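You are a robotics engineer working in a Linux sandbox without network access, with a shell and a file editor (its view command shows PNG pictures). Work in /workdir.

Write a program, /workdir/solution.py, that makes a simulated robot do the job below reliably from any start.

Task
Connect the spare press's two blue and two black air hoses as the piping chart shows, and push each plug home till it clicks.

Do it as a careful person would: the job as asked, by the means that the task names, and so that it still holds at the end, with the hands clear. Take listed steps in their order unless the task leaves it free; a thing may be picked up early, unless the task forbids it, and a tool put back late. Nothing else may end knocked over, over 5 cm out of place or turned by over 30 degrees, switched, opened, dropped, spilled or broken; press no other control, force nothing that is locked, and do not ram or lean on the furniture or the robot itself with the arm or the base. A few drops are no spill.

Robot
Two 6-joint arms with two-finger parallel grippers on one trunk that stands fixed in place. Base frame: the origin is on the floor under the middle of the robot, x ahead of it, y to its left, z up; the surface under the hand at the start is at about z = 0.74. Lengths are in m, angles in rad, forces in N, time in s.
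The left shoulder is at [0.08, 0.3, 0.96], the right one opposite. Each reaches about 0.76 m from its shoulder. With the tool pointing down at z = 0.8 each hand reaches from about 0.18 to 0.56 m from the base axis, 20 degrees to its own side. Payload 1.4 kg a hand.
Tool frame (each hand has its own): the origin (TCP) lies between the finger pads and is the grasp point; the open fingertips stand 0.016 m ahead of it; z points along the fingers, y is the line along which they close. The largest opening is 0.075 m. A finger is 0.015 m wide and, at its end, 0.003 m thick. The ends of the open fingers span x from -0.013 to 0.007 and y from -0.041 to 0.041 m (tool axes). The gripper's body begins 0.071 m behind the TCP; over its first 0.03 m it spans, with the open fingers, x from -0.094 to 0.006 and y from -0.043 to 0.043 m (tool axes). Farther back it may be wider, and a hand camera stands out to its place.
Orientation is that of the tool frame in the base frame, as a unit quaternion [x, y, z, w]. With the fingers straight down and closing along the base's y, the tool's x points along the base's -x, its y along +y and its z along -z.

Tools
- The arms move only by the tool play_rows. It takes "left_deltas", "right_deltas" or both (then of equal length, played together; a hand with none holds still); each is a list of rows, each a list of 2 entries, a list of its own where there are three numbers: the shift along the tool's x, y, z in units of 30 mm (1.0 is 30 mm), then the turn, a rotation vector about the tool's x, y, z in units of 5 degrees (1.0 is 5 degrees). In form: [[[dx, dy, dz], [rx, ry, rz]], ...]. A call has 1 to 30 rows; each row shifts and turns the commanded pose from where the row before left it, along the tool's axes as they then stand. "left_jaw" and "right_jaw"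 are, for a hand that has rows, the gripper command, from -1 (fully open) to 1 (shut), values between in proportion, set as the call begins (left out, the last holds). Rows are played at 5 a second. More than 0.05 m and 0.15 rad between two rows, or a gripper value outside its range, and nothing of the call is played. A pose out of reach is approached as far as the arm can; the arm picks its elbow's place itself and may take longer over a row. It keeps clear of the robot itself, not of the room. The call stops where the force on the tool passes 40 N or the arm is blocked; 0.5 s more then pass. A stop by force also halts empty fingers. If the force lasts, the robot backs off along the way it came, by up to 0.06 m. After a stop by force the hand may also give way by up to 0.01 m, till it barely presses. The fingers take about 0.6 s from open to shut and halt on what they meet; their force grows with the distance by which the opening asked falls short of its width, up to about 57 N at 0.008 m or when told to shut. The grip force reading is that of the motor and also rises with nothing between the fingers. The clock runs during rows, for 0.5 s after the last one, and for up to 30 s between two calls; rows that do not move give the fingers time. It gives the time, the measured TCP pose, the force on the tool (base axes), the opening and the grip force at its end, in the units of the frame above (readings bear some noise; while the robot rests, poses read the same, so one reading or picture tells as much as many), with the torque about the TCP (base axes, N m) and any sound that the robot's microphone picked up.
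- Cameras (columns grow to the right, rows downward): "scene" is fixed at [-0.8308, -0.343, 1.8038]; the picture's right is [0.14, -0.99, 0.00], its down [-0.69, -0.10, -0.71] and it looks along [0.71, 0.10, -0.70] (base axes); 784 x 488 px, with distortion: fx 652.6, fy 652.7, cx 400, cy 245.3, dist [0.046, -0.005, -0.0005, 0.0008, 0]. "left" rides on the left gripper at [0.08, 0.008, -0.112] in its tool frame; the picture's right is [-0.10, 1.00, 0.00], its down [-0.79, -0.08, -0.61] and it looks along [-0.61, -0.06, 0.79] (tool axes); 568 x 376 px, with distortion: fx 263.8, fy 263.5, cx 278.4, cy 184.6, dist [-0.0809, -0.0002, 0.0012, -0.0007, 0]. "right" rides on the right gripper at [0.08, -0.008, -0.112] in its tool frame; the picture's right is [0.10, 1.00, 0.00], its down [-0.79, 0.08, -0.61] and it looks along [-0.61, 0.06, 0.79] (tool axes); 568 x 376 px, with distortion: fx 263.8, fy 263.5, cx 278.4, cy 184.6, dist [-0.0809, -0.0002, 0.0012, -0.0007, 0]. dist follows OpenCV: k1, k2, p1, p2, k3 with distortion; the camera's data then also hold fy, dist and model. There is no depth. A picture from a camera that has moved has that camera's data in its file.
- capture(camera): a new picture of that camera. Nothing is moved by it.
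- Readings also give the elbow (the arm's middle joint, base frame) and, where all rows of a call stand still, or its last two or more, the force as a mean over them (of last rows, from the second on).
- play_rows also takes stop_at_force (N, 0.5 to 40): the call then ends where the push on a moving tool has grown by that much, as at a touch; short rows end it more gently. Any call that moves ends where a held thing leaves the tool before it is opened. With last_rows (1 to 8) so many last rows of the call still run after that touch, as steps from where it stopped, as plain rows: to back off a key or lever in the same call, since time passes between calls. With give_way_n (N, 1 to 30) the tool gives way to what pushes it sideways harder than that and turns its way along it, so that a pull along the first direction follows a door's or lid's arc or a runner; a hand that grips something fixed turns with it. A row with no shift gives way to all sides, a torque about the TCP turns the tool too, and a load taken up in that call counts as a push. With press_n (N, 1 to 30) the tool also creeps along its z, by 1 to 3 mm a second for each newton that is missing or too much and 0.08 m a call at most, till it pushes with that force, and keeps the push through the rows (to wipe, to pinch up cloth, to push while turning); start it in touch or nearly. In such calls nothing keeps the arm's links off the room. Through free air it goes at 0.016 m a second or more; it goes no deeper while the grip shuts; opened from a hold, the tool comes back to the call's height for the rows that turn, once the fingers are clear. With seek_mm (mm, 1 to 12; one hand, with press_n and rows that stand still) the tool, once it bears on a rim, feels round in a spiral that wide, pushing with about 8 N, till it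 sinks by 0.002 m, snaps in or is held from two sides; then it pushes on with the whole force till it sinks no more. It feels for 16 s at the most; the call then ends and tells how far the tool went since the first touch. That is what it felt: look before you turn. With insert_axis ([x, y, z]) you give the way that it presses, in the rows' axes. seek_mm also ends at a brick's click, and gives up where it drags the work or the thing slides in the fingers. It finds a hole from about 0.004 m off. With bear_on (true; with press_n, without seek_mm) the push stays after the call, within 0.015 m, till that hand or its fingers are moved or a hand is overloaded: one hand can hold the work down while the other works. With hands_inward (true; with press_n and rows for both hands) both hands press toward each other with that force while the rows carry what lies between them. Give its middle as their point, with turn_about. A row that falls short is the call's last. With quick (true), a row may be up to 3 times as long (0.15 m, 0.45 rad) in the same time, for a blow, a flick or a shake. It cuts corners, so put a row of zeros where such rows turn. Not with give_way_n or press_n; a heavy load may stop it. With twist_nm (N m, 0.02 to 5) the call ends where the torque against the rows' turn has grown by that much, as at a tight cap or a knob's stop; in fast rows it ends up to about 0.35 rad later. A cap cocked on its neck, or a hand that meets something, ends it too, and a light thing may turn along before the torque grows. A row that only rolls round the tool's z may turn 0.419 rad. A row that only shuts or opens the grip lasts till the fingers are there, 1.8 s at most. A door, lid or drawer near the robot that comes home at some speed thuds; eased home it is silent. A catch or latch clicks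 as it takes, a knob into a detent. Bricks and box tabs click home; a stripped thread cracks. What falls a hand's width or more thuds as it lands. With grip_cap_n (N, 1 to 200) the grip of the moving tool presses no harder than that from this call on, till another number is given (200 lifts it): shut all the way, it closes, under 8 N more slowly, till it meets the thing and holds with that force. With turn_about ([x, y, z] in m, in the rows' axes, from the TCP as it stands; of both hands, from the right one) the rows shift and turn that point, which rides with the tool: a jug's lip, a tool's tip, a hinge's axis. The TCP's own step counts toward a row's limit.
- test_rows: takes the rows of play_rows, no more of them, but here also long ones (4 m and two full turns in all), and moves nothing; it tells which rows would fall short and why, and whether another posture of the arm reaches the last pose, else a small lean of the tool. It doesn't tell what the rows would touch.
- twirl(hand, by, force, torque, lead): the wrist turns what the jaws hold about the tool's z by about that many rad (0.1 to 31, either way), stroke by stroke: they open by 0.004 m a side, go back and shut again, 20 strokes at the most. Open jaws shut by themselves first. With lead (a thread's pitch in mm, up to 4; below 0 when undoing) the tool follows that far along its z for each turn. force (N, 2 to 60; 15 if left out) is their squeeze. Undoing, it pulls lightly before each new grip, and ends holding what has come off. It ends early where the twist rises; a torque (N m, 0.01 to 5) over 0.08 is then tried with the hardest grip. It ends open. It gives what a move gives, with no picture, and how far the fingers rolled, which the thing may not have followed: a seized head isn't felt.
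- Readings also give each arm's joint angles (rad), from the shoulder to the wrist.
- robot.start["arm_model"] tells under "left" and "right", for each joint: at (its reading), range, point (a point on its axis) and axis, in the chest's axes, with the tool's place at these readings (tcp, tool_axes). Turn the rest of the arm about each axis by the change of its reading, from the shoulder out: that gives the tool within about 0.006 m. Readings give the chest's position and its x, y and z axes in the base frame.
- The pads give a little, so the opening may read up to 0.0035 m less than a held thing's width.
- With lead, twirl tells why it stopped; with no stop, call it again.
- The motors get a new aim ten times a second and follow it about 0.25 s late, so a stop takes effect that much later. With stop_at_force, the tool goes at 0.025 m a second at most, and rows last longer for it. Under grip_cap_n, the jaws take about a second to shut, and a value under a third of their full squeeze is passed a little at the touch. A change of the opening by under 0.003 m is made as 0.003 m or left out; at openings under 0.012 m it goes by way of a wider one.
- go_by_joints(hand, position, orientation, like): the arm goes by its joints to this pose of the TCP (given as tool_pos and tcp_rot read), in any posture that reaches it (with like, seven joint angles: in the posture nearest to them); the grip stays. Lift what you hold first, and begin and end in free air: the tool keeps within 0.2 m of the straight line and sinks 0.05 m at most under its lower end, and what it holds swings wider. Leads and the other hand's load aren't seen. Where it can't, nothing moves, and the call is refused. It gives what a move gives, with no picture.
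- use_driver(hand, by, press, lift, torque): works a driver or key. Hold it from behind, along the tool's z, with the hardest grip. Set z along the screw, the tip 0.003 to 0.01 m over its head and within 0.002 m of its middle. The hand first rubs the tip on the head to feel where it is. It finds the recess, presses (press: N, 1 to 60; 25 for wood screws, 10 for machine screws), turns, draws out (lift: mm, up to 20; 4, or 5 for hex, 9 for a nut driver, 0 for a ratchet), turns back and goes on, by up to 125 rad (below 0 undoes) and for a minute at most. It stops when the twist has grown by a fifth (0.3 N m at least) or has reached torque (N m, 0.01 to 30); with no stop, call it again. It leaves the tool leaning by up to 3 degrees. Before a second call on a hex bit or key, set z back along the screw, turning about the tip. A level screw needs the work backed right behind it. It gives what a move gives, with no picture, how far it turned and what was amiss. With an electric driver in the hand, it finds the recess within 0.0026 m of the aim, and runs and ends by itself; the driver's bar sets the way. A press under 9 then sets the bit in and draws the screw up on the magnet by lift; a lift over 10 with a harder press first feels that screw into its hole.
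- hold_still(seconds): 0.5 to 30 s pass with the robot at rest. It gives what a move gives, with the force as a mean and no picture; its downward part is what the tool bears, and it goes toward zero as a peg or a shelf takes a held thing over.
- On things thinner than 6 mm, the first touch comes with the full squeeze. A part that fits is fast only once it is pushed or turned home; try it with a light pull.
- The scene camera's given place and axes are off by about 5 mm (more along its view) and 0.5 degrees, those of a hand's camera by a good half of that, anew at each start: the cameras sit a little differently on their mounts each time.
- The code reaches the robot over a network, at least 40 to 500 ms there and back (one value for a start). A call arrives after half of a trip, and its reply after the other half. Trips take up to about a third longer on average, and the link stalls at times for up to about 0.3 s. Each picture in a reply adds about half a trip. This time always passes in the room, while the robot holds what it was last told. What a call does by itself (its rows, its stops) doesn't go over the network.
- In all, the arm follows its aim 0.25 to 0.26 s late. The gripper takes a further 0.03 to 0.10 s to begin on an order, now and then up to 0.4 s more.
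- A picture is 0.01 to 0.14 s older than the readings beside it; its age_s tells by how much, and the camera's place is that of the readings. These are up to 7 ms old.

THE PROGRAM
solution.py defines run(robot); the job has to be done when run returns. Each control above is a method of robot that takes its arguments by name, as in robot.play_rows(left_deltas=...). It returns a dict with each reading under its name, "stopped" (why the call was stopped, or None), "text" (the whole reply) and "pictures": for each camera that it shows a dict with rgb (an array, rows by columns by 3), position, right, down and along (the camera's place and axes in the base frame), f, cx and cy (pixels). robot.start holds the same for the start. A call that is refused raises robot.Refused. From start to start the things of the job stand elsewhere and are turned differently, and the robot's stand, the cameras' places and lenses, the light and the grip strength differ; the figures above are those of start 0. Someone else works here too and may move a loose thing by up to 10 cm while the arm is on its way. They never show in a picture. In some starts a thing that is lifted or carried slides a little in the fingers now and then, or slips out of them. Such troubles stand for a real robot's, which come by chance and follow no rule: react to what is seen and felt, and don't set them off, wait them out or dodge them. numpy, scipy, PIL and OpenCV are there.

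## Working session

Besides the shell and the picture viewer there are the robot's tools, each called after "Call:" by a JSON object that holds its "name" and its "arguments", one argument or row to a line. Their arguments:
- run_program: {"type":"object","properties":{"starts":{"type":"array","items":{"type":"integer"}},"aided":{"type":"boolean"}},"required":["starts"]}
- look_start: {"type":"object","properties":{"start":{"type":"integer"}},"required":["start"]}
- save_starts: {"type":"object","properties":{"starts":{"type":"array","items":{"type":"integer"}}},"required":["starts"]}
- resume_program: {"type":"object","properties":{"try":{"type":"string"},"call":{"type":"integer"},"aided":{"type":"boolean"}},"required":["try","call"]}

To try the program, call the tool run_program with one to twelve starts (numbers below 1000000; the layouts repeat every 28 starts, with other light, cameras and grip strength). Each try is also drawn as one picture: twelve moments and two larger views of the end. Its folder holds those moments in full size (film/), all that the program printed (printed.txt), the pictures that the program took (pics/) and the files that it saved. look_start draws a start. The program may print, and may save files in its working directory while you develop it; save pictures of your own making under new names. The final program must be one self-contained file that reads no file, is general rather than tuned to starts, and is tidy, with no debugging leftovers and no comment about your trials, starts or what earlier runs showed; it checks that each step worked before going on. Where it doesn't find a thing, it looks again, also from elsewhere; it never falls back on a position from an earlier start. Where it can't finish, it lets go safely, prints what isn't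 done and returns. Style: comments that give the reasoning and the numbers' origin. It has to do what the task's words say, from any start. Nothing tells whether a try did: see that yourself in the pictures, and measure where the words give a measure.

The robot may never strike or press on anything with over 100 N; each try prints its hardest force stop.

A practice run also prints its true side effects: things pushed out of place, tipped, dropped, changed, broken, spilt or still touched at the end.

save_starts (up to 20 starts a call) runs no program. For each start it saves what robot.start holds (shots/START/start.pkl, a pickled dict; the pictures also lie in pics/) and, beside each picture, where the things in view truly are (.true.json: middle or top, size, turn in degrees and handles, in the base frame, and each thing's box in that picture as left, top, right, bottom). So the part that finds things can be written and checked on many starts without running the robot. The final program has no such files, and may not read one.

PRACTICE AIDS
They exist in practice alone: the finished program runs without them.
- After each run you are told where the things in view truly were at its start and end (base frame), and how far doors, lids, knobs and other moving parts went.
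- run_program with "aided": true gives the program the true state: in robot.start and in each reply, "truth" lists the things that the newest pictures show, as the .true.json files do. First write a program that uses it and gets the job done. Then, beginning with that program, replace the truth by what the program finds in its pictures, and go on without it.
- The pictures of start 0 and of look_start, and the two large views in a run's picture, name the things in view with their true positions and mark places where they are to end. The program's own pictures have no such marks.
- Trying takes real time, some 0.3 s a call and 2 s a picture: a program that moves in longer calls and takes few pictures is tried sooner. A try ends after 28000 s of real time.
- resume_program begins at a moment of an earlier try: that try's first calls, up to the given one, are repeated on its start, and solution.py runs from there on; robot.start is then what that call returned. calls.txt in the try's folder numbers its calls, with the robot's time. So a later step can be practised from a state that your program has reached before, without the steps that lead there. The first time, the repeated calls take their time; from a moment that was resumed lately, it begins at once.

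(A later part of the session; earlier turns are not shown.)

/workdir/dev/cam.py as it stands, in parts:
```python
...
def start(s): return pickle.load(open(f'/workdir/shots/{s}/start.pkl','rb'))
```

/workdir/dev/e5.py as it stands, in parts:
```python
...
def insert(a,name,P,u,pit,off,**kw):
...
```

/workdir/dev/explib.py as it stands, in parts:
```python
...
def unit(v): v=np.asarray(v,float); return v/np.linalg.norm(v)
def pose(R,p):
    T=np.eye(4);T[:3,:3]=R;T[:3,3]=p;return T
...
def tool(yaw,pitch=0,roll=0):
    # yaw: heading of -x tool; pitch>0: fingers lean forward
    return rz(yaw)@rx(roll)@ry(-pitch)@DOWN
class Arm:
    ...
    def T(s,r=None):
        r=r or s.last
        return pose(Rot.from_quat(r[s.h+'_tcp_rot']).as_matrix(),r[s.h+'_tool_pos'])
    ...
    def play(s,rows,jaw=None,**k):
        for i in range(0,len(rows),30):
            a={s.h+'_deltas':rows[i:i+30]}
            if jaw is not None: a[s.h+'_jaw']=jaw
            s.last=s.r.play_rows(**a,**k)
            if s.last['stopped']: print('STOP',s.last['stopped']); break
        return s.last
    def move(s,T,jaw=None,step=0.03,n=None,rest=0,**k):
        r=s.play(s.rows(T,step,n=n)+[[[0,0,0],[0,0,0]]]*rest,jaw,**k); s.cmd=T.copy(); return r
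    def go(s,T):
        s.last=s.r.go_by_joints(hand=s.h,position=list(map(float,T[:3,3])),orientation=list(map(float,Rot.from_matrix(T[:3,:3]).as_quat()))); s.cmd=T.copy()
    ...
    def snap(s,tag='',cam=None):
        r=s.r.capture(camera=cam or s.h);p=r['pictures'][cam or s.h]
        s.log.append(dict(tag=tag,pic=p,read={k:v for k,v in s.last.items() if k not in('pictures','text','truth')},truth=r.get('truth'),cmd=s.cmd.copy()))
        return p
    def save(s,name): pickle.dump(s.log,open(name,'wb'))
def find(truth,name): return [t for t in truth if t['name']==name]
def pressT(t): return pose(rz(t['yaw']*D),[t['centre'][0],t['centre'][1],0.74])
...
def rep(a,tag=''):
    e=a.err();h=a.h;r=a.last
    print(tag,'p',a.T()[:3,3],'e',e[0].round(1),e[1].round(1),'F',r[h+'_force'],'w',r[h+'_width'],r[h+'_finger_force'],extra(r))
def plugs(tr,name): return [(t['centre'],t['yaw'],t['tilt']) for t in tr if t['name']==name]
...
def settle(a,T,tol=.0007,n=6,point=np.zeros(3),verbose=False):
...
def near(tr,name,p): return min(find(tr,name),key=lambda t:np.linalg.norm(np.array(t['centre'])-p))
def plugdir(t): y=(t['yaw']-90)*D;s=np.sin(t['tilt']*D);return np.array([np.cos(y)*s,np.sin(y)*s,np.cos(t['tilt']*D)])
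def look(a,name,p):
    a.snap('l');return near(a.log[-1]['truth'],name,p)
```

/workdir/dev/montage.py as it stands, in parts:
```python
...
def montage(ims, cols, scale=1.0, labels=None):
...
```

Call:
{"name": "run_program", "arguments": {
  "starts": [2],
  "aided": true
}}

```text
start 2: the program ran to its end; ended at 95 s after 55 calls; force stops 2, the hardest at 47 N; side effects: none; picture: runs/008_start2/film.png
truly, at the start (base frame, m): blue air hose middle [0.35, -0.299, 0.748]; blue hose plug middle [0.239, -0.319, 0.747], turned -90.0 degrees; blue hose plug middle [0.24, -0.276, 0.747], turned -92.0 degrees; blue air hose middle [0.419, -0.265, 0.746]; blue hose plug middle [0.34, -0.195, 0.747], turned -136.0 degrees; blue hose plug middle [0.314, -0.23, 0.747], turned -114.0 degrees; black air hose middle [0.276, 0.312, 0.744]; black hose plug middle [0.388, 0.296, 0.747], turned 69.0 degrees; black hose plug middle [0.375, 0.258, 0.747], turned 61.0 degrees; black air hose middle [0.393, 0.362, 0.744]; black hose plug middle [0.506, 0.377, 0.747], turned 85.0 degrees; black hose plug middle [0.503, 0.337, 0.747], turned 77.0 degrees; spare press middle [0.517, -0.001, 0.787], turned -87.0 degrees; piping chart middle [0.72, -0.017, 0.873], turned -91.0 degrees
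truly, at the end (base frame, m): blue air hose middle [0.35, -0.299, 0.748]; blue hose plug middle [0.239, -0.319, 0.747], turned -90.0 degrees; blue hose plug middle [0.24, -0.276, 0.747], turned -92.0 degrees; blue air hose middle [0.419, -0.265, 0.746]; blue hose plug middle [0.34, -0.195, 0.747], turned -136.0 degrees; blue hose plug middle [0.314, -0.23, 0.747], turned -114.0 degrees; black air hose middle [0.321, 0.115, 0.745]; black hose plug middle [0.372, 0.23, 0.747], turned 141.0 degrees; black hose plug middle [0.438, 0.141, 0.756], turned 100.0 degrees; black air hose middle [0.393, 0.362, 0.744]; black hose plug middle [0.506, 0.377, 0.747], turned 85.0 degrees; black hose plug middle [0.503, 0.337, 0.747], turned 77.0 degrees; spare press middle [0.518, 0.0, 0.787], turned -87.0 degrees; piping chart middle [0.72, -0.017, 0.873], turned -91.0 degrees
F [-5.4, 0.0, 3.7] w 0.0126 52.5 []
tip [  3.  -24.8   4.8] dir [ 0.086  0.981 -0.174] inhand [-0.0286 -0.0036  0.0188]
its 6
tip [ -0.3 -24.4  -7.2] dir [ 0.066  0.943 -0.326] inhand [-0.023  -0.0037  0.0224]
its 6
tip [  2.  -24.5  -8.7] dir [ 0.125  0.789 -0.602] inhand [-0.0142 -0.0054  0.0257]
    [16.4  2.9  8.7] [ -164   433   190 -1195   476  -173] [ -1  11 -10  13  16   1]
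STOP stopped in row 6 (left hand): the force on the tool passed its limit at 40 N (the readings are from after the stop); the commanded pose is now the measured one
    [13.7  1.9 13.4] [ -45  249    5 -562  189 -117] [ -49  259   14 -571  198 -126]
    [14.1  1.6 13.9] [ -46  250    5 -567  191 -120] [ -49  260   19 -576  200 -129]
    [14.   1.4 13.9] [ -46  250    5 -569  191 -122] [ -50  261   24 -578  200 -131]
    [14.2  1.4 13.9] [ -45  250    5 -569  189 -123] [ -49  261   29 -578  198 -132]
    [14.1  0.3 14.2] [ -48  250    4 -569  191 -127] [ -52  261   33 -578  200 -136]
its 6
tip [  0.9 -31.3 -21.3] dir [ 0.126  0.545 -0.829] inhand [-0.0035 -0.0049  0.0208]
STOP stopped in row 3 (left hand): the force on the tool passed its limit at 47 N (the readings are from after the stop); the commanded pose is now the measured one
its 6
tip [ 13.5 -34.3  -8. ] dir [ 0.155  0.476 -0.866]
press p [0.4411 0.1249 0.7849] e [18.  -9.5 14.6] [  3.2  51.3 -13. ] F [-11.2, -1.8, -1.3] w 0.0123 52.9 ['the left tool went since the first touch: [-0.0005, -0.0002, -0.0013]', 'stops so far: 2, the hardest at 47 N']
{'stopped': None, 'time': 70.5, 'the left tool went since the first touch': [-0.0005, -0.0002, -0.0013], 'stops so far': '2, the hardest at 47 N'}
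tip [15.7 11.8 -6.5] dir [ 0.2    0.582 -0.788] [0.518, -0.001, 0.787]
press p [0.4413 0.1249 0.785 ] e [18.2 -9.5 14.7] [  3.6  56.3 -14.5] F [-10.6, -3.1, -8.5] w 0.0123 53.1 ['the left tool went since the first touch: [0.0, -0.0004, -0.0013]', 'stops so far: 2, the hardest at 47 N']
{'stopped': None, 'time': 88.5, 'the left tool went since the first touch': [0.0, -0.0004, -0.0013], 'stops so far': '2, the hardest at 47 N'}
tip [17.  12.7 -8.6] dir [ 0.218  0.633 -0.743] [0.518, -0.001, 0.787]
open p [0.4427 0.1242 0.7862] e [ 19.6 -10.2  15.9] [  3.3  56.3 -14.9] F [-8.8, -3.3, -7.6] w 0.0262 0.1 ['stops so far: 2, the hardest at 47 N']
end tip [ -8.3   8.  -33.5] dir [-0.117  0.949 -0.292]
[([0.372, 0.23, 0.747], 141.0, 91), ([0.438, 0.141, 0.756], 100.0, 107), ([0.506, 0.377, 0.747], 85.0, 91), ([0.503, 0.337, 0.747], 77.0, 95)]
```

```bash
cd /workdir; ls; ls runs; cat dev/explib.py; cat dev/e5.py; head -60 runs/008_start2/printed.txt; ls runs/008_start2/pics
```

```text
dev
pics
runs
shots
solution.py
start0
003_start2
004_start7
005_start7
006_start14
007_start2
008_start2
import time, pickle, numpy as np, cv2
from scipy.spatial.transform import Rotation as Rot
np.set_printoptions(precision=4,suppress=True,linewidth=200)
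def unit(v): v=np.asarray(v,float); return v/np.linalg.norm(v)
def pose(R,p):
    T=np.eye(4);T[:3,:3]=R;T[:3,3]=p;return T
def rx(a): return Rot.from_rotvec([a,0,0]).as_matrix()
def ry(a): return Rot.from_rotvec([0,a,0]).as_matrix()
def rz(a): return Rot.from_rotvec([0,0,a]).as_matrix()
D=np.pi/180
DOWN=np.diag([-1.,1,-1])
def tool(yaw,pitch=0,roll=0):
    # yaw: heading of -x tool; pitch>0: fingers lean forward
    return rz(yaw)@rx(roll)@ry(-pitch)@DOWN
class Arm:
    def __init__(s,robot,hand):
        s.r=robot;s.h=hand;s.last=robot.start;s.cmd=s.T();s.log=[]
    def T(s,r=None):
        r=r or s.last
        return pose(Rot.from_quat(r[s.h+'_tcp_rot']).as_matrix(),r[s.h+'_tool_pos'])
    def rows(s,T,step=0.03,turn=0.12,n=None):
        A=s.cmd
        rv=Rot.from_matrix(A[:3,:3].T@T[:3,:3]).as_rotvec();d=T[:3,3]-A[:3,3]
        n=n or int(max(1,np.ceil(np.linalg.norm(d)/step),np.ceil(np.linalg.norm(rv)/turn)))
        out=[]
        for i in range(n):
            R=A[:3,:3]@Rot.from_rotvec(rv*i/n).as_matrix()
            out.append([list(map(float,R.T@d/n/0.03)),list(map(float,rv/n/(5*D)))])
        return out
    def play(s,rows,jaw=None,**k):
        for i in range(0,len(rows),30):
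            a={s.h+'_deltas':rows[i:i+30]}
            if jaw is not None: a[s.h+'_jaw']=jaw
            s.last=s.r.play_rows(**a,**k)
            if s.last['stopped']: print('STOP',s.last['stopped']); break
        return s.last
    def move(s,T,jaw=None,step=0.03,n=None,rest=0,**k):
        r=s.play(s.rows(T,step,n=n)+[[[0,0,0],[0,0,0]]]*rest,jaw,**k); s.cmd=T.copy(); return r
    def go(s,T):
        s.last=s.r.go_by_joints(hand=s.h,position=list(map(float,T[:3,3])),orientation=list(map(float,Rot.from_matrix(T[:3,:3]).as_quat()))); s.cmd=T.copy()
    def err(s):
        T=s.T();return (T[:3,3]-s.cmd[:3,3])*1000,Rot.from_matrix(T[:3,:3]@s.cmd[:3,:3].T).as_rotvec()/D
    def snap(s,tag='',cam=None):
        r=s.r.capture(camera=cam or s.h);p=r['pictures'][cam or s.h]
        s.log.append(dict(tag=tag,pic=p,read={k:v for k,v in s.last.items() if k not in('pictures','text','truth')},truth=r.get('truth'),cmd=s.cmd.copy()))
        return p
    def save(s,name): pickle.dump(s.log,open(name,'wb'))
def find(truth,name): return [t for t in truth if t['name']==name]
def pressT(t): return pose(rz(t['yaw']*D),[t['centre'][0],t['centre'][1],0.74])
Z=[[0,0,0],[0,0,0]]
def extra(r): return [l for l in r['text'].split('\n') if not l.startswith(('left_','right_','chest','time')) and 'allow a turn' not in l]
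def rep(a,tag=''):
    e=a.err();h=a.h;r=a.last
    print(tag,'p',a.T()[:3,3],'e',e[0].round(1),e[1].round(1),'F',r[h+'_force'],'w',r[h+'_width'],r[h+'_finger_force'],extra(r))
def plugs(tr,name): return [(t['centre'],t['yaw'],t['tilt']) for t in tr if t['name']==name]
SIDE={'left':1,'right':-1}
UP,FA,FB=0.264,0.245,0.06
WT=np.array([0.044,0,0.1663])
def canon(h,q):
    s=SIDE[h];return np.array([-s*q[0],q[1],q[3],q[4],s*(q[5]-np.pi/2),s*q[6]])
def chain(h,q):
    R=rz(q[0]);p=np.array([.06,SIDE[h]*.3,.96]);ax=[R[:,2]];pt=[p]
    for a,l in ((q[1],(.02,0,0)),(q[2]-np.pi/2,(0,0,UP)),(q[3]-np.pi/2,(FA,0,FB))):
        p=p+R@l;R=R@ry(a);ax.append(R[:,1]);pt.append(p)
    p=p+R@[0,0,-.074];R=R@rx(q[4]);ax.append(R[:,0]);pt.append(p)
    R=R@rz(q[5]);ax.append(R[:,2]);pt.append(p)
    R=R@DOWN
    return pose(R,p+R@WT),np.array(ax),np.array(pt)
def fk(h,q): return chain(h,q)[0]
def jac(h,q):
    T,ax,pt=chain(h,q);return np.vstack([np.cross(ax,T[:3,3]-pt).T,ax.T])
def ik(h,T):
    W=T[:3,3]-T[:3,:3]@WT-[.06,SIDE[h]*.3,.96];th=np.arctan2(W[1],W[0])
    f,a,c=Rot.from_matrix(rz(-th)@T[:3,:3]@DOWN).as_euler('YXZ')
    r,z=np.hypot(W[0],W[1])-.02+.074*np.sin(f),W[2]+.074*np.cos(f)
    L=np.hypot(FA,FB);d=np.hypot(r,z);k=(d*d-UP*UP-L*L)/(2*UP*L)
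    if abs(k)>1:return None
    e=np.arccos(k);q2=np.arctan2(r,z)-np.arctan2(L*np.sin(e),UP+L*np.cos(e));q4=e+np.arctan2(FB,FA)
    return np.array([th,q2,q4,f-q2-q4+np.pi,a,c])
DB=np.array([5,14,12,12,12,12])*1e-3
def qnow(a):
    q=canon(a.h,a.last[a.h+'_joint angles']);J=jac(a.h,q)[:3]
    return q+np.linalg.pinv(J,rcond=.05)@(np.array(a.last[a.h+'_tool_pos'])-fk(a.h,q)[:3,3])
def settle(a,T,tol=.0007,n=6,point=np.zeros(3),verbose=False):
    qt=ik(a.h,T)
    for it in range(n):
        q=qnow(a);M=fk(a.h,q);dq=qt-q;e=ik(a.h,a.cmd)-q
        ep=(T[:3,3]+T[:3,:3]@point)-(M[:3,3]+M[:3,:3]@point)
        if verbose: print('   ',(ep*1e3).round(1),(dq*1e3).round().astype(int),(e*1e3).round().astype(int))
        if np.linalg.norm(ep)<tol and np.abs(dq).max()<.02: return it
        lever=np.maximum(np.linalg.norm(jac(a.h,q)[:3],axis=0),.05)
        mv=np.abs(dq)*lever>tol*.4;s=np.sign(dq)
        off=np.where(mv,s*np.clip(e*s,.75*DB,2.5*DB),e*.5)
        off=np.where(np.abs(dq)>.03,s*.75*DB,off)
        a.move(fk(a.h,q+np.where(mv,dq,0)+off),step=.015)
    return n
def near(tr,name,p): return min(find(tr,name),key=lambda t:np.linalg.norm(np.array(t['centre'])-p))
def plugdir(t): y=(t['yaw']-90)*D;s=np.sin(t['tilt']*D);return np.array([np.cos(y)*s,np.sin(y)*s,np.cos(t['tilt']*D)])
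def look(a,name,p):
    a.snap('l');return near(a.log[-1]['truth'],name,p)
def grasp(a,t,name,pit):
    c=np.array(t['centre']);d=plugdir(t);yaw=np.arctan2(d[1],d[0]);R=tool(yaw,pit*D);d=unit([d[0],d[1],0])
    g=c-d*.007+[0,0,.012]
    a.move(pose(R,g+[0,0,.06]),jaw=0.1,rest=1)
    a.move(pose(R,g+[0,0,.02]));settle(a,pose(R,g+[0,0,.015]),.002)
    settle(a,pose(R,g),.0015,3,verbose=True)
    a.play([Z]*2,press_n=3,insert_axis=list(R.T@[0,0,-1.]));rep(a,'touch');a.cmd=a.T()
    a.play([Z]*4,jaw=1);rep(a,'shut');a.snap('shut')
    a.move(pose(R,g+[0,0,.07]))
def resync(a):
    a.go(a.T())
def insert(a,name,P,u,pit,off,**kw):
    yaw=np.arctan2(P[1,1],P[0,1]);ax=P[:3,1];R=tool(yaw,pit*D)
    mouth=(P@[u,-.0605,.0437,1])[:3]
    T=pose(R,mouth-ax*.055+[0,0,.01]);T1=T.copy();T1[2,3]+=.03
    a.move(T1);resync(a);a.move(T)
    for back in (.02,.02,.008,.006):
        t=look(a,name,a.T()[:3,3]);d=plugdir(t);tip=np.array(t['centre'])+d*.02
        M=a.T();pt=M[:3,:3].T@(tip-M[:3,3]);print('tip',((tip-mouth)@P[:3,:3]*1e3).round(1),'dir',(d@P[:3,:3]).round(3),'inhand',pt)
        Rn=Rot.from_rotvec(np.cross(d,ax)).as_matrix()@M[:3,:3]
        T=pose(Rn,mouth-ax*back+P[:3,:3]@off-Rn@pt);print('its',settle(a,T,point=pt,verbose=back==.008))
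    t=look(a,name,a.T()[:3,3]);d=plugdir(t);tip=np.array(t['centre'])+d*.02;print('tip',((tip-mouth)@P[:3,:3]*1e3).round(1),'dir',(d@P[:3,:3]).round(3))
    for k in range(2):
        a.play([Z]*8,insert_axis=list(a.T()[:3,:3].T@ax),**kw);rep(a,'press');print({k:v for k,v in a.last.items() if not k.startswith(('left','right','chest','text','truth','pict'))})
        t=look(a,name,a.T()[:3,3]);d=plugdir(t);tip=np.array(t['centre'])+d*.02;print('tip',((tip-mouth)@P[:3,:3]*1e3).round(1),'dir',(d@P[:3,:3]).round(3),find(a.log[-1]['truth'],'spare press')[0]['centre'])
        a.snap('s','scene')
        if 'click' in a.last['text']:break
    a.play([Z]*3,jaw=0.3);rep(a,'open');a.cmd=a.T();T=a.T();T[:3,3]+=[0,0,.1]-ax*.02;a.move(T);resync(a)
    t=look(a,name,mouth);d=plugdir(t);tip=np.array(t['centre'])+d*.02;print('end tip',((tip-mouth)@P[:3,:3]*1e3).round(1),'dir',(d@P[:3,:3]).round(3));a.snap('s','scene')
def run(robot):
    a=Arm(robot,'left'); b=Arm(robot,'right');name='black hose plug'
    b.move(pose(tool(-40*D),[0.25,-0.45,1.0]))
    tr=robot.start['truth'];P=pressT(find(tr,'spare press')[0])
    grasp(a,near(tr,name,[.375,.258,.747]),name,15)
    insert(a,name,P,-.14,15,np.zeros(3),press_n=25,seek_mm=4)
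    print(plugs(a.log[-1]['truth'],name))
    a.save('logl.pkl')
    [  1.2   0.4 -14.2] [  0  47   9 -57   1 -11] [  3  17 -13 -14  -4  -3]
    [ 2.   0.8 -1.8] [  2   6   2 -15   1 -11] [  3  17  11 -24  -2  -1]
    [-0.9  1.3 -0.7] [  3   4  -3   8  -1 -11] [  3  20   7 -16  -3  -1]
touch p [0.3651 0.2615 0.7546] e [-1.3 -0.9  0.1] [-0.  -0.5 -0.2] F [-5.7, 0.1, 3.8] w 0.0336 0.1 []
shut p [0.3638 0.2595 0.7544] e [-1.3 -2.  -0.2] [-0.6  0.6  0. ] F [-5.4, 0.0, 3.7] w 0.0126 52.5 []
tip [  3.  -24.8   4.8] dir [ 0.086  0.981 -0.174] inhand [-0.0286 -0.0036  0.0188]
its 6
tip [ -0.3 -24.4  -7.2] dir [ 0.066  0.943 -0.326] inhand [-0.023  -0.0037  0.0224]
its 6
tip [  2.  -24.5  -8.7] dir [ 0.125  0.789 -0.602] inhand [-0.0142 -0.0054  0.0257]
    [16.4  2.9  8.7] [ -164   433   190 -1195   476  -173] [ -1  11 -10  13  16   1]
STOP stopped in row 6 (left hand): the force on the tool passed its limit at 40 N (the readings are from after the stop); the commanded pose is now the measured one
    [13.7  1.9 13.4] [ -45  249    5 -562  189 -117] [ -49  259   14 -571  198 -126]
    [14.1  1.6 13.9] [ -46  250    5 -567  191 -120] [ -49  260   19 -576  200 -129]
    [14.   1.4 13.9] [ -46  250    5 -569  191 -122] [ -50  261   24 -578  200 -131]
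    [14.2  1.4 13.9] [ -45  250    5 -569  189 -123] [ -49  261   29 -578  198 -132]
    [14.1  0.3 14.2] [ -48  250    4 -569  191 -127] [ -52  261   33 -578  200 -136]
its 6
tip [  0.9 -31.3 -21.3] dir [ 0.126  0.545 -0.829] inhand [-0.0035 -0.0049  0.0208]
STOP stopped in row 3 (left hand): the force on the tool passed its limit at 47 N (the readings are from after the stop); the commanded pose is now the measured one
its 6
tip [ 13.5 -34.3  -8. ] dir [ 0.155  0.476 -0.866]
press p [0.4411 0.1249 0.7849] e [18.  -9.5 14.6] [  3.2  51.3 -13. ] F [-11.2, -1.8, -1.3] w 0.0123 52.9 ['the left tool went since the first touch: [-0.0005, -0.0002, -0.0013]', 'stops so far: 2, the hardest at 47 N']
{'stopped': None, 'time': 70.5, 'the left tool went since the first touch': [-0.0005, -0.0002, -0.0013], 'stops so far': '2, the hardest at 47 N'}
tip [15.7 11.8 -6.5] dir [ 0.2    0.582 -0.788] [0.518, -0.001, 0.787]
press p [0.4413 0.1249 0.785 ] e [18.2 -9.5 14.7] [  3.6  56.3 -14.5] F [-10.6, -3.1, -8.5] w 0.0123 53.1 ['the left tool went since the first touch: [0.0, -0.0004, -0.0013]', 'stops so far: 2, the hardest at 47 N']
{'stopped': None, 'time': 88.5, 'the left tool went since the first touch': [0.0, -0.0004, -0.0013], 'stops so far': '2, the hardest at 47 N'}
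tip [17.  12.7 -8.6] dir [ 0.218  0.633 -0.743] [0.518, -0.001, 0.787]
open p [0.4427 0.1242 0.7862] e [ 19.6 -10.2  15.9] [  3.3  56.3 -14.9] F [-8.8, -3.3, -7.6] w 0.0262 0.1 ['stops so far: 2, the hardest at 47 N']
end tip [ -8.3   8.  -33.5] dir [-0.117  0.949 -0.292]
[([0.372, 0.23, 0.747], 141.0, 91), ([0.438, 0.141, 0.756], 100.0, 107), ([0.506, 0.377, 0.747], 85.0, 91), ([0.503, 0.337, 0.747], 77.0, 95)]
000_left.json
000_left.png
000_right.json
000_right.png
000_scene.json
000_scene.png
013_left.json
013_left.png
019_left.json
019_left.png
028_left.json
028_left.png
036_left.json
036_left.png
044_left.json
044_left.png
053_left.json
053_left.png
056_left.json
056_left.png
057_scene.json
057_scene.png
060_left.json
060_left.png
061_scene.json
061_scene.png
065_left.json
065_left.png
067_scene.json
067_scene.png
```

```bash
cd /workdir; cat dev/montage.py; python3 - <<'E'
import sys; sys.path.insert(0,'dev')
from montage import montage
import cv2
ims=[cv2.imread(f'runs/008_start2/pics/{n}_left.png') for n in ('013','019','028','036')]
cv2.imwrite('/tmp/m.png',montage(ims,2,1.6,None))
E
```

```text
import sys, cv2, numpy as np
def montage(ims, cols, scale=1.0, labels=None):
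    out=[]
    h=max(i.shape[0] for i in ims); w=max(i.shape[1] for i in ims)
    for k,i in enumerate(ims):
        c=np.zeros((h,w,3),np.uint8); c[:i.shape[0],:i.shape[1]]=i
        c=cv2.resize(c,None,fx=scale,fy=scale,interpolation=cv2.INTER_AREA if scale<1 else cv2.INTER_CUBIC)
        if labels: cv2.putText(c,str(labels[k]),(3,14),0,0.5,(0,255,255),1)
        out.append(c)
    while len(out)%cols: out.append(np.zeros_like(out[0]))
    return np.vstack([np.hstack(out[r:r+cols]) for r in range(0,len(out),cols)])
if __name__=='__main__':
    o,cols,sc=sys.argv[1],int(sys.argv[2]),float(sys.argv[3])
    fs=sys.argv[4:]
    cv2.imwrite(o,montage([cv2.imread(f) for f in fs],cols,sc,[f.split('/')[-1] if 'shots' not in f else f.split('/')[1] for f in fs]))
```

View /tmp/m.png

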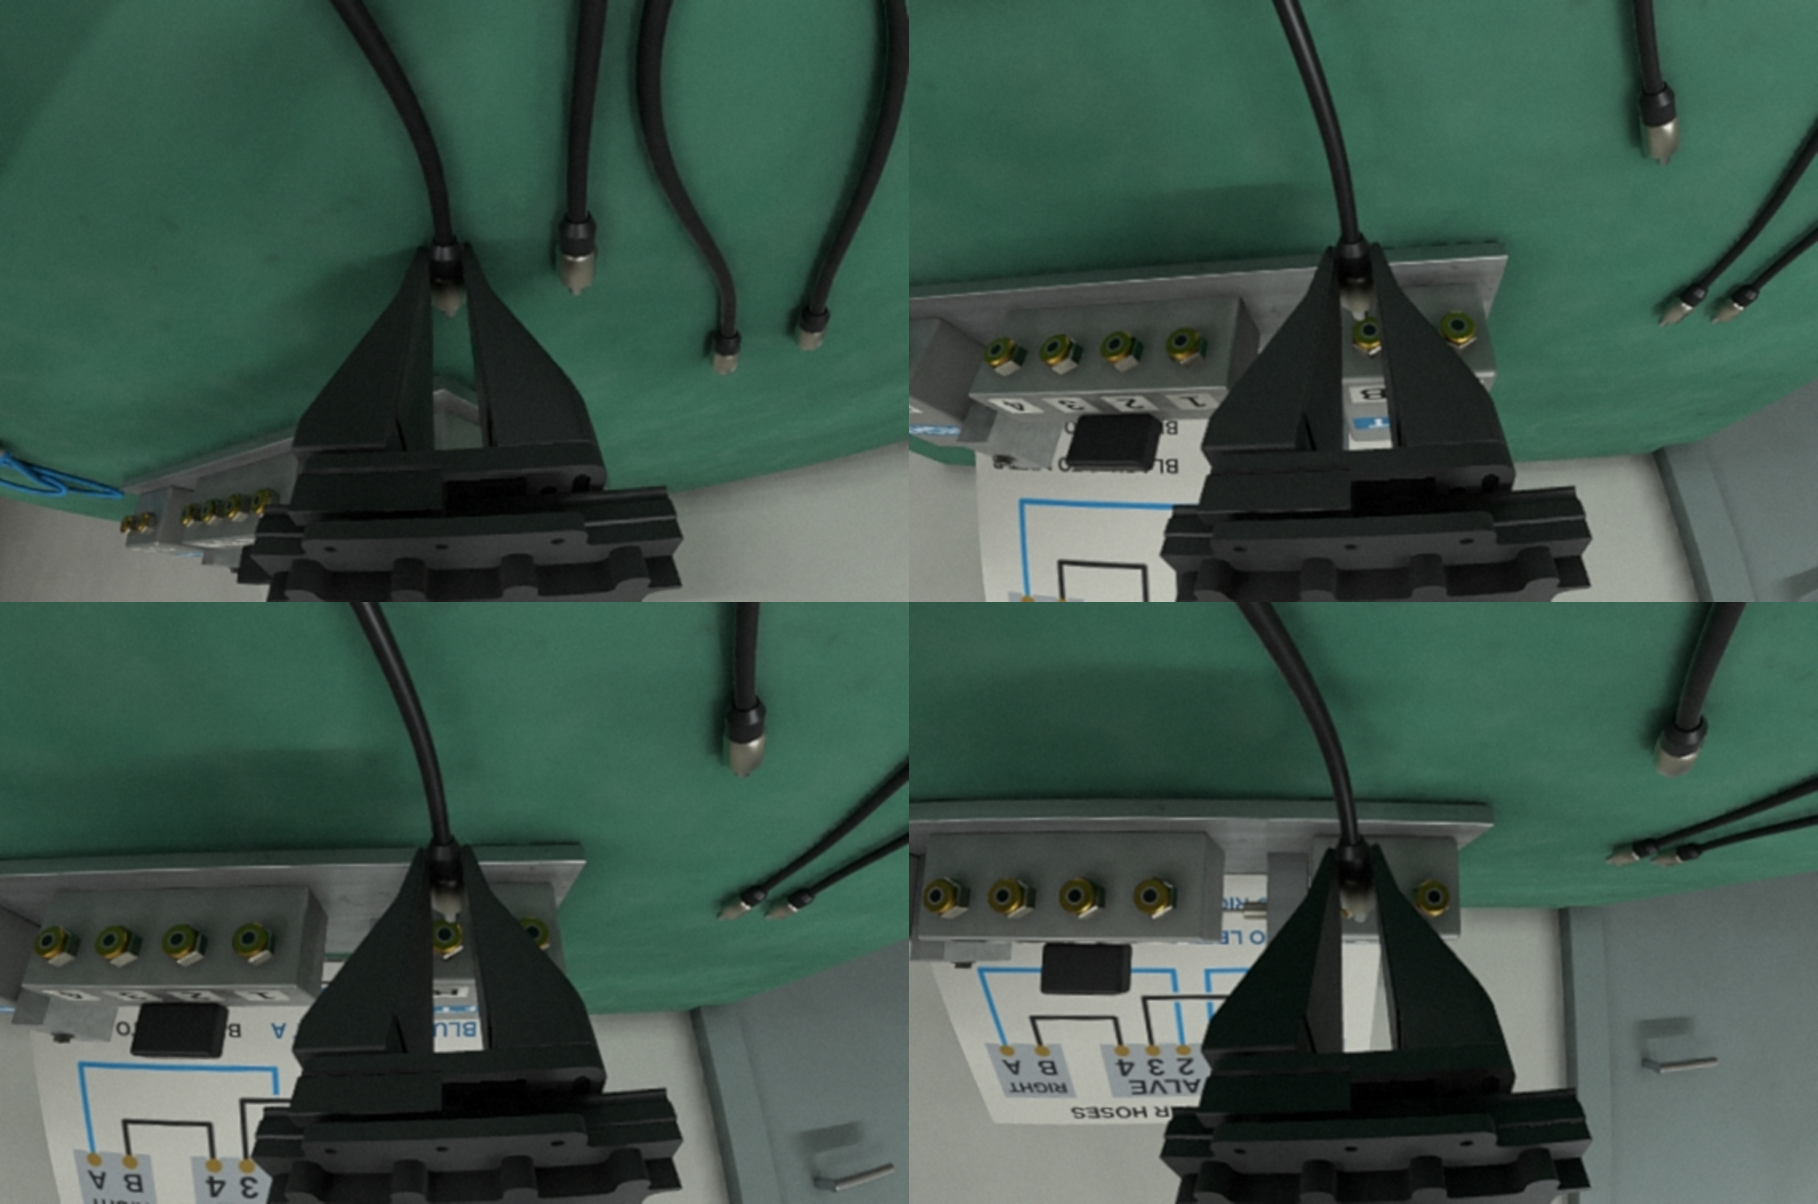

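```bash
cd /workdir; sed -i 's/np.sin(y)\*s,np.cos(t\[.tilt.\]\*D)\])/np.sin(y)*s,-np.cos(t["tilt"]*D)])/' dev/explib.py; grep -n "def plugdir" dev/explib.py
python3 - <<'E'
import sys,pickle; sys.path.insert(0,'dev')
from explib import *
L=pickle.load(open('runs/008_start2/logl.pkl','rb'))
for l in L:
    if l['tag'] in('shut','l'):
        r=l['read'];M=pose(Rot.from_quat(r['left_tcp_rot']).as_matrix(),r['left_tool_pos'])
        t=near(l['truth'],'black hose plug',M[:3,3]);d=plugdir(t)
        print(l['tag'],t['centre'],t['tilt'],'dir in hand',M[:3,:3].T@d,'c in hand',M[:3,:3].T@(t['centre']-M[:3,3]))
print(t)
E
```

```text
98:def plugdir(t): y=(t['yaw']-90)*D;s=np.sin(t['tilt']*D);return np.array([np.cos(y)*s,np.sin(y)*s,-np.cos(t["tilt"]*D)])
shut [0.373, 0.253, 0.747] 94 dir in hand [-0.9811 -0.0817  0.1754] c in hand [-0.009  -0.0012  0.0099]
l [0.405, 0.132, 0.792] 100 dir in hand [-0.9938 -0.078   0.0792] c in hand [-0.0105 -0.0021  0.0105]
l [0.406, 0.135, 0.783] 109 dir in hand [-0.9861 -0.1404  0.0885] c in hand [-0.0086 -0.001   0.0087]
l [0.409, 0.134, 0.787] 127 dir in hand [-0.9633 -0.2556  0.0825] c in hand [-0.0112 -0.0011  0.0063]
l [0.407, 0.135, 0.779] 146 dir in hand [-0.9621 -0.264   0.0676] c in hand [-0.0134 -0.0015  0.0037]
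l [0.406, 0.123, 0.793] 150 dir in hand [-0.9605 -0.2651  0.085 ] c in hand [-0.0137 -0.0015  0.0038]
l [0.45, 0.124, 0.793] 142 dir in hand [-0.9721 -0.2213  0.0779] c in hand [-0.0115 -0.0017  0.0033]
l [0.45, 0.123, 0.79] 138 dir in hand [-0.9747 -0.2144  0.0637] c in hand [-0.0091 -0.0024  0.0039]
l [0.438, 0.141, 0.756] 107 dir in hand [-0.6673  0.0007  0.7448] c in hand [0.1627 0.0236 0.0628]
{'name': 'black hose plug', 'centre': [0.438, 0.141, 0.756], 'size': [0.014, 0.014, 0.04], 'yaw': 100.0, 'tilt': 107, 'foot_top_z': [0.741, 0.771]}
```

```bash
cd /workdir; cat > dev/e6.py <<'E'
def grasp(a,t,name,pit):
    c=np.array(t['centre']);d=plugdir(t);yaw=np.arctan2(d[1],d[0]);R=tool(yaw,pit*D);d=unit([d[0],d[1],0])
    g=c-d*.007+[0,0,.012]
    a.move(pose(R,g+[0,0,.06]),jaw=0.1,rest=1)
    a.move(pose(R,g+[0,0,.02]));settle(a,pose(R,g+[0,0,.015]),.002)
    settle(a,pose(R,g),.0015,3)
    a.play([Z]*2,press_n=3,insert_axis=list(R.T@[0,0,-1.]));rep(a,'touch');a.cmd=a.T()
    a.play([Z]*4,jaw=1);rep(a,'shut');inhand(a,name)
    a.move(pose(R,g+[0,0,.02]));inhand(a,name)
    a.move(pose(R,g+[0,0,.07]));inhand(a,name)
def inhand(a,name):
    t=look(a,name,a.T()[:3,3]);d=plugdir(t);M=a.T();print('   inhand',(M[:3,:3].T@(t['centre']-M[:3,3])*1e3).round(1),(M[:3,:3].T@d).round(3),t['tilt'])
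def resync(a):
    a.go(a.T())
def state(a,name,mouth,P,tag=''):
    t=look(a,name,a.T()[:3,3]);d=plugdir(t);tip=np.array(t['centre'])+d*.02
    M=a.T();pt=M[:3,:3].T@(tip-M[:3,3]);print(tag,'tip',((tip-mouth)@P[:3,:3]*1e3).round(1),'dir',(d@P[:3,:3]).round(3),'inhand',pt,(M[:3,:3].T@d).round(3),[(x['centre'],x['yaw']) for x in find(a.log[-1]['truth'],'spare press')])
    return d,tip,pt
def insert(a,name,P,u,pit,off,**kw):
    yaw=np.arctan2(P[1,1],P[0,1]);ax=P[:3,1];R=tool(yaw,pit*D)
    mouth=(P@[u,-.0605,.0437,1])[:3]
    T=pose(R,mouth-ax*.055+[0,0,.01]);T1=T.copy();T1[2,3]+=.03
    a.move(T1);resync(a);a.move(T)
    for back in (.02,.012,.006,.004):
        d,tip,pt=state(a,name,mouth,P);M=a.T()
        w=np.cross(d,ax);w*=min(1,.2/np.linalg.norm(w))
        Rn=Rot.from_rotvec(w).as_matrix()@M[:3,:3]
        T=pose(Rn,mouth-ax*back+P[:3,:3]@off-Rn@pt);print('its',settle(a,T,point=pt))
    state(a,name,mouth,P,'before')
    for k in range(2):
        a.play([Z]*8,insert_axis=list(a.T()[:3,:3].T@ax),**kw);rep(a,'press');print({k:v for k,v in a.last.items() if not k.startswith(('left','right','chest','text','truth','pict'))})
        state(a,name,mouth,P,'after')
        a.snap('s','scene')
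        if 'click' in a.last['text']:break
    a.play([Z]*3,jaw=0.3);rep(a,'open');a.cmd=a.T();T=a.T();T[:3,3]+=[0,0,.1]-ax*.02;a.move(T);resync(a)
    t=look(a,name,mouth);d=plugdir(t);tip=np.array(t['centre'])+d*.02;print('end tip',((tip-mouth)@P[:3,:3]*1e3).round(1),'dir',(d@P[:3,:3]).round(3));a.snap('s','scene')
def run(robot):
    a=Arm(robot,'left'); b=Arm(robot,'right');name='black hose plug'
    b.move(pose(tool(-40*D),[0.25,-0.45,1.0]))
    tr=robot.start['truth'];P=pressT(find(tr,'spare press')[0])
    grasp(a,near(tr,name,[.375,.258,.747]),name,15)
    insert(a,name,P,-.14,15,np.zeros(3),press_n=25)
    print(plugs(a.log[-1]['truth'],name))
    a.save('logl.pkl')
E
cat dev/explib.py dev/e6.py > solution.py
```

```text
(no output)
```

Call:
{"name": "run_program", "arguments": {
  "starts": [2],
  "aided": true
}}

```text
start 2: the program ran to its end; ended at 61 s after 56 calls; force stops 0; side effects: none; picture: runs/009_start2/film.png
truly, at the start (base frame, m): blue air hose middle [0.35, -0.299, 0.748]; blue hose plug middle [0.239, -0.319, 0.747], turned -90.0 degrees; blue hose plug middle [0.24, -0.276, 0.747], turned -92.0 degrees; blue air hose middle [0.419, -0.265, 0.746]; blue hose plug middle [0.34, -0.195, 0.747], turned -136.0 degrees; blue hose plug middle [0.314, -0.23, 0.747], turned -114.0 degrees; black air hose middle [0.276, 0.312, 0.744]; black hose plug middle [0.388, 0.296, 0.747], turned 69.0 degrees; black hose plug middle [0.375, 0.258, 0.747], turned 61.0 degrees; black air hose middle [0.393, 0.362, 0.744]; black hose plug middle [0.506, 0.377, 0.747], turned 85.0 degrees; black hose plug middle [0.503, 0.337, 0.747], turned 77.0 degrees; spare press middle [0.517, -0.001, 0.787], turned -87.0 degrees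; piping chart middle [0.72, -0.017, 0.873], turned -91.0 degrees
truly, at the end (base frame, m): blue air hose middle [0.35, -0.299, 0.748]; blue hose plug middle [0.239, -0.319, 0.747], turned -90.0 degrees; blue hose plug middle [0.24, -0.276, 0.747], turned -92.0 degrees; blue air hose middle [0.419, -0.265, 0.746]; blue hose plug middle [0.34, -0.195, 0.747], turned -136.0 degrees; blue hose plug middle [0.314, -0.23, 0.747], turned -114.0 degrees; black air hose middle [0.312, 0.143, 0.745]; black hose plug middle [0.376, 0.246, 0.747], turned 131.0 degrees; black hose plug middle [0.434, 0.159, 0.752], turned 95.0 degrees; black air hose middle [0.393, 0.362, 0.744]; black hose plug middle [0.506, 0.377, 0.747], turned 85.0 degrees; black hose plug middle [0.503, 0.337, 0.747], turned 77.0 degrees; spare press middle [0.518, 0.0, 0.787], turned -87.0 degrees; piping chart middle [0.72, -0.017, 0.873], turned -91.0 degrees
touch p [0.3651 0.2615 0.7546] e [-1.3 -0.9  0.1] [-0.  -0.5 -0.2] F [-5.7, 0.1, 3.8] w 0.0336 0.1 []
shut p [0.3638 0.2595 0.7544] e [-1.3 -2.  -0.2] [-0.6  0.6  0. ] F [-5.4, 0.0, 3.7] w 0.0126 52.5 []
   inhand [-9.  -1.2  9.9] [-0.981 -0.082  0.175] 94
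   inhand [-8.4 -1.2  8.6] [-0.982 -0.074  0.176] 94
   inhand [-2.3 -3.6  9.1] [-0.977 -0.072  0.2  ] 94
 tip [  4.2 -21.6   9.4] dir [0.087 0.991 0.105] inhand [-0.0304 -0.0044  0.0146] [-0.986 -0.077  0.149] [([0.517, -0.001, 0.787], -87.0)]
its 5
 tip [ -0.6 -22.4  -0.7] dir [-0.052  0.999 -0.   ] inhand [-0.0281 -0.0032  0.0147] [-0.988 -0.022  0.152] [([0.517, -0.001, 0.787], -87.0)]
its 6
 tip [ -0.1 -13.3   0.3] dir [ 0.  1. -0.] inhand [-0.0273 -0.0036  0.0138] [-0.988 -0.024  0.15 ] [([0.517, -0.001, 0.787], -87.0)]
its 6
 tip [-1.8 -8.2 -3. ] dir [ 0.     1.    -0.017] inhand [-0.0271 -0.0032  0.0145] [-0.987 -0.022  0.161] [([0.517, -0.001, 0.787], -87.0)]
its 5
before tip [-0.6 -3.3  0.6] dir [0.    1.    0.017] inhand [-0.0276 -0.0031  0.0143] [-0.989 -0.022  0.144] [([0.517, -0.001, 0.787], -87.0)]
press p [0.4323 0.1397 0.788 ] e [22.7  0.8  0.3] [ 0.3  4.3 -0.5] F [-13.1, 1.4, 1.6] w 0.0123 52.6 []
{'stopped': None, 'time': 50.9}
after tip [-2.5 10.7 -8.8] dir [-0.035  0.994 -0.105] inhand [-0.0265 -0.003   0.0147] [-0.986  0.022  0.167] [([0.517, -0.001, 0.787], -87.0)]
press p [0.4327 0.141  0.796 ] e [23.1  2.1  8.3] [ 1.1 15.2 -2.3] F [-21.9, 1.3, 3.3] w 0.0123 52.9 []
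{'stopped': None, 'time': 54.3}
after tip [-5.7  4.5 -9.5] dir [-0.131  0.931 -0.342] inhand [-0.0234 -0.0009  0.019 ] [-0.963  0.14   0.228] [([0.517, -0.001, 0.787], -87.0)]
open p [0.4334 0.146  0.7979] e [23.8  7.1 10.2] [ 1.6 15.8 -2.4] F [-20.3, 3.5, 4.5] w 0.0262 0.1 []
end tip [-24.8   5.5 -27.5] dir [-0.034  0.978  0.208]
[([0.376, 0.246, 0.747], 131.0, 91), ([0.434, 0.159, 0.752], 95.0, 102), ([0.506, 0.377, 0.747], 85.0, 91), ([0.503, 0.337, 0.747], 77.0, 95)]
```

```bash
cd /workdir; ls runs/009_start2/pics | grep png | tr '\n' ' '; python3 - <<'E'
import sys,pickle; sys.path.insert(0,'dev')
from montage import montage
import cv2
L=pickle.load(open('runs/009_start2/logl.pkl','rb'))
ims=[cv2.cvtColor(l['pic']['rgb'],cv2.COLOR_RGB2BGR)[120:290,180:400] for l in L if l['tag']=='l']
cv2.imwrite('/tmp/m.png',montage(ims,4,2.2,list(range(len(ims)))))
E
```

```text
000_left.png 000_right.png 000_scene.png 013_left.png 016_left.png 018_left.png 023_left.png 030_left.png 038_left.png 046_left.png 053_left.png 056_left.png 057_scene.png 059_left.png 060_scene.png 064_left.png 066_scene.png 
```

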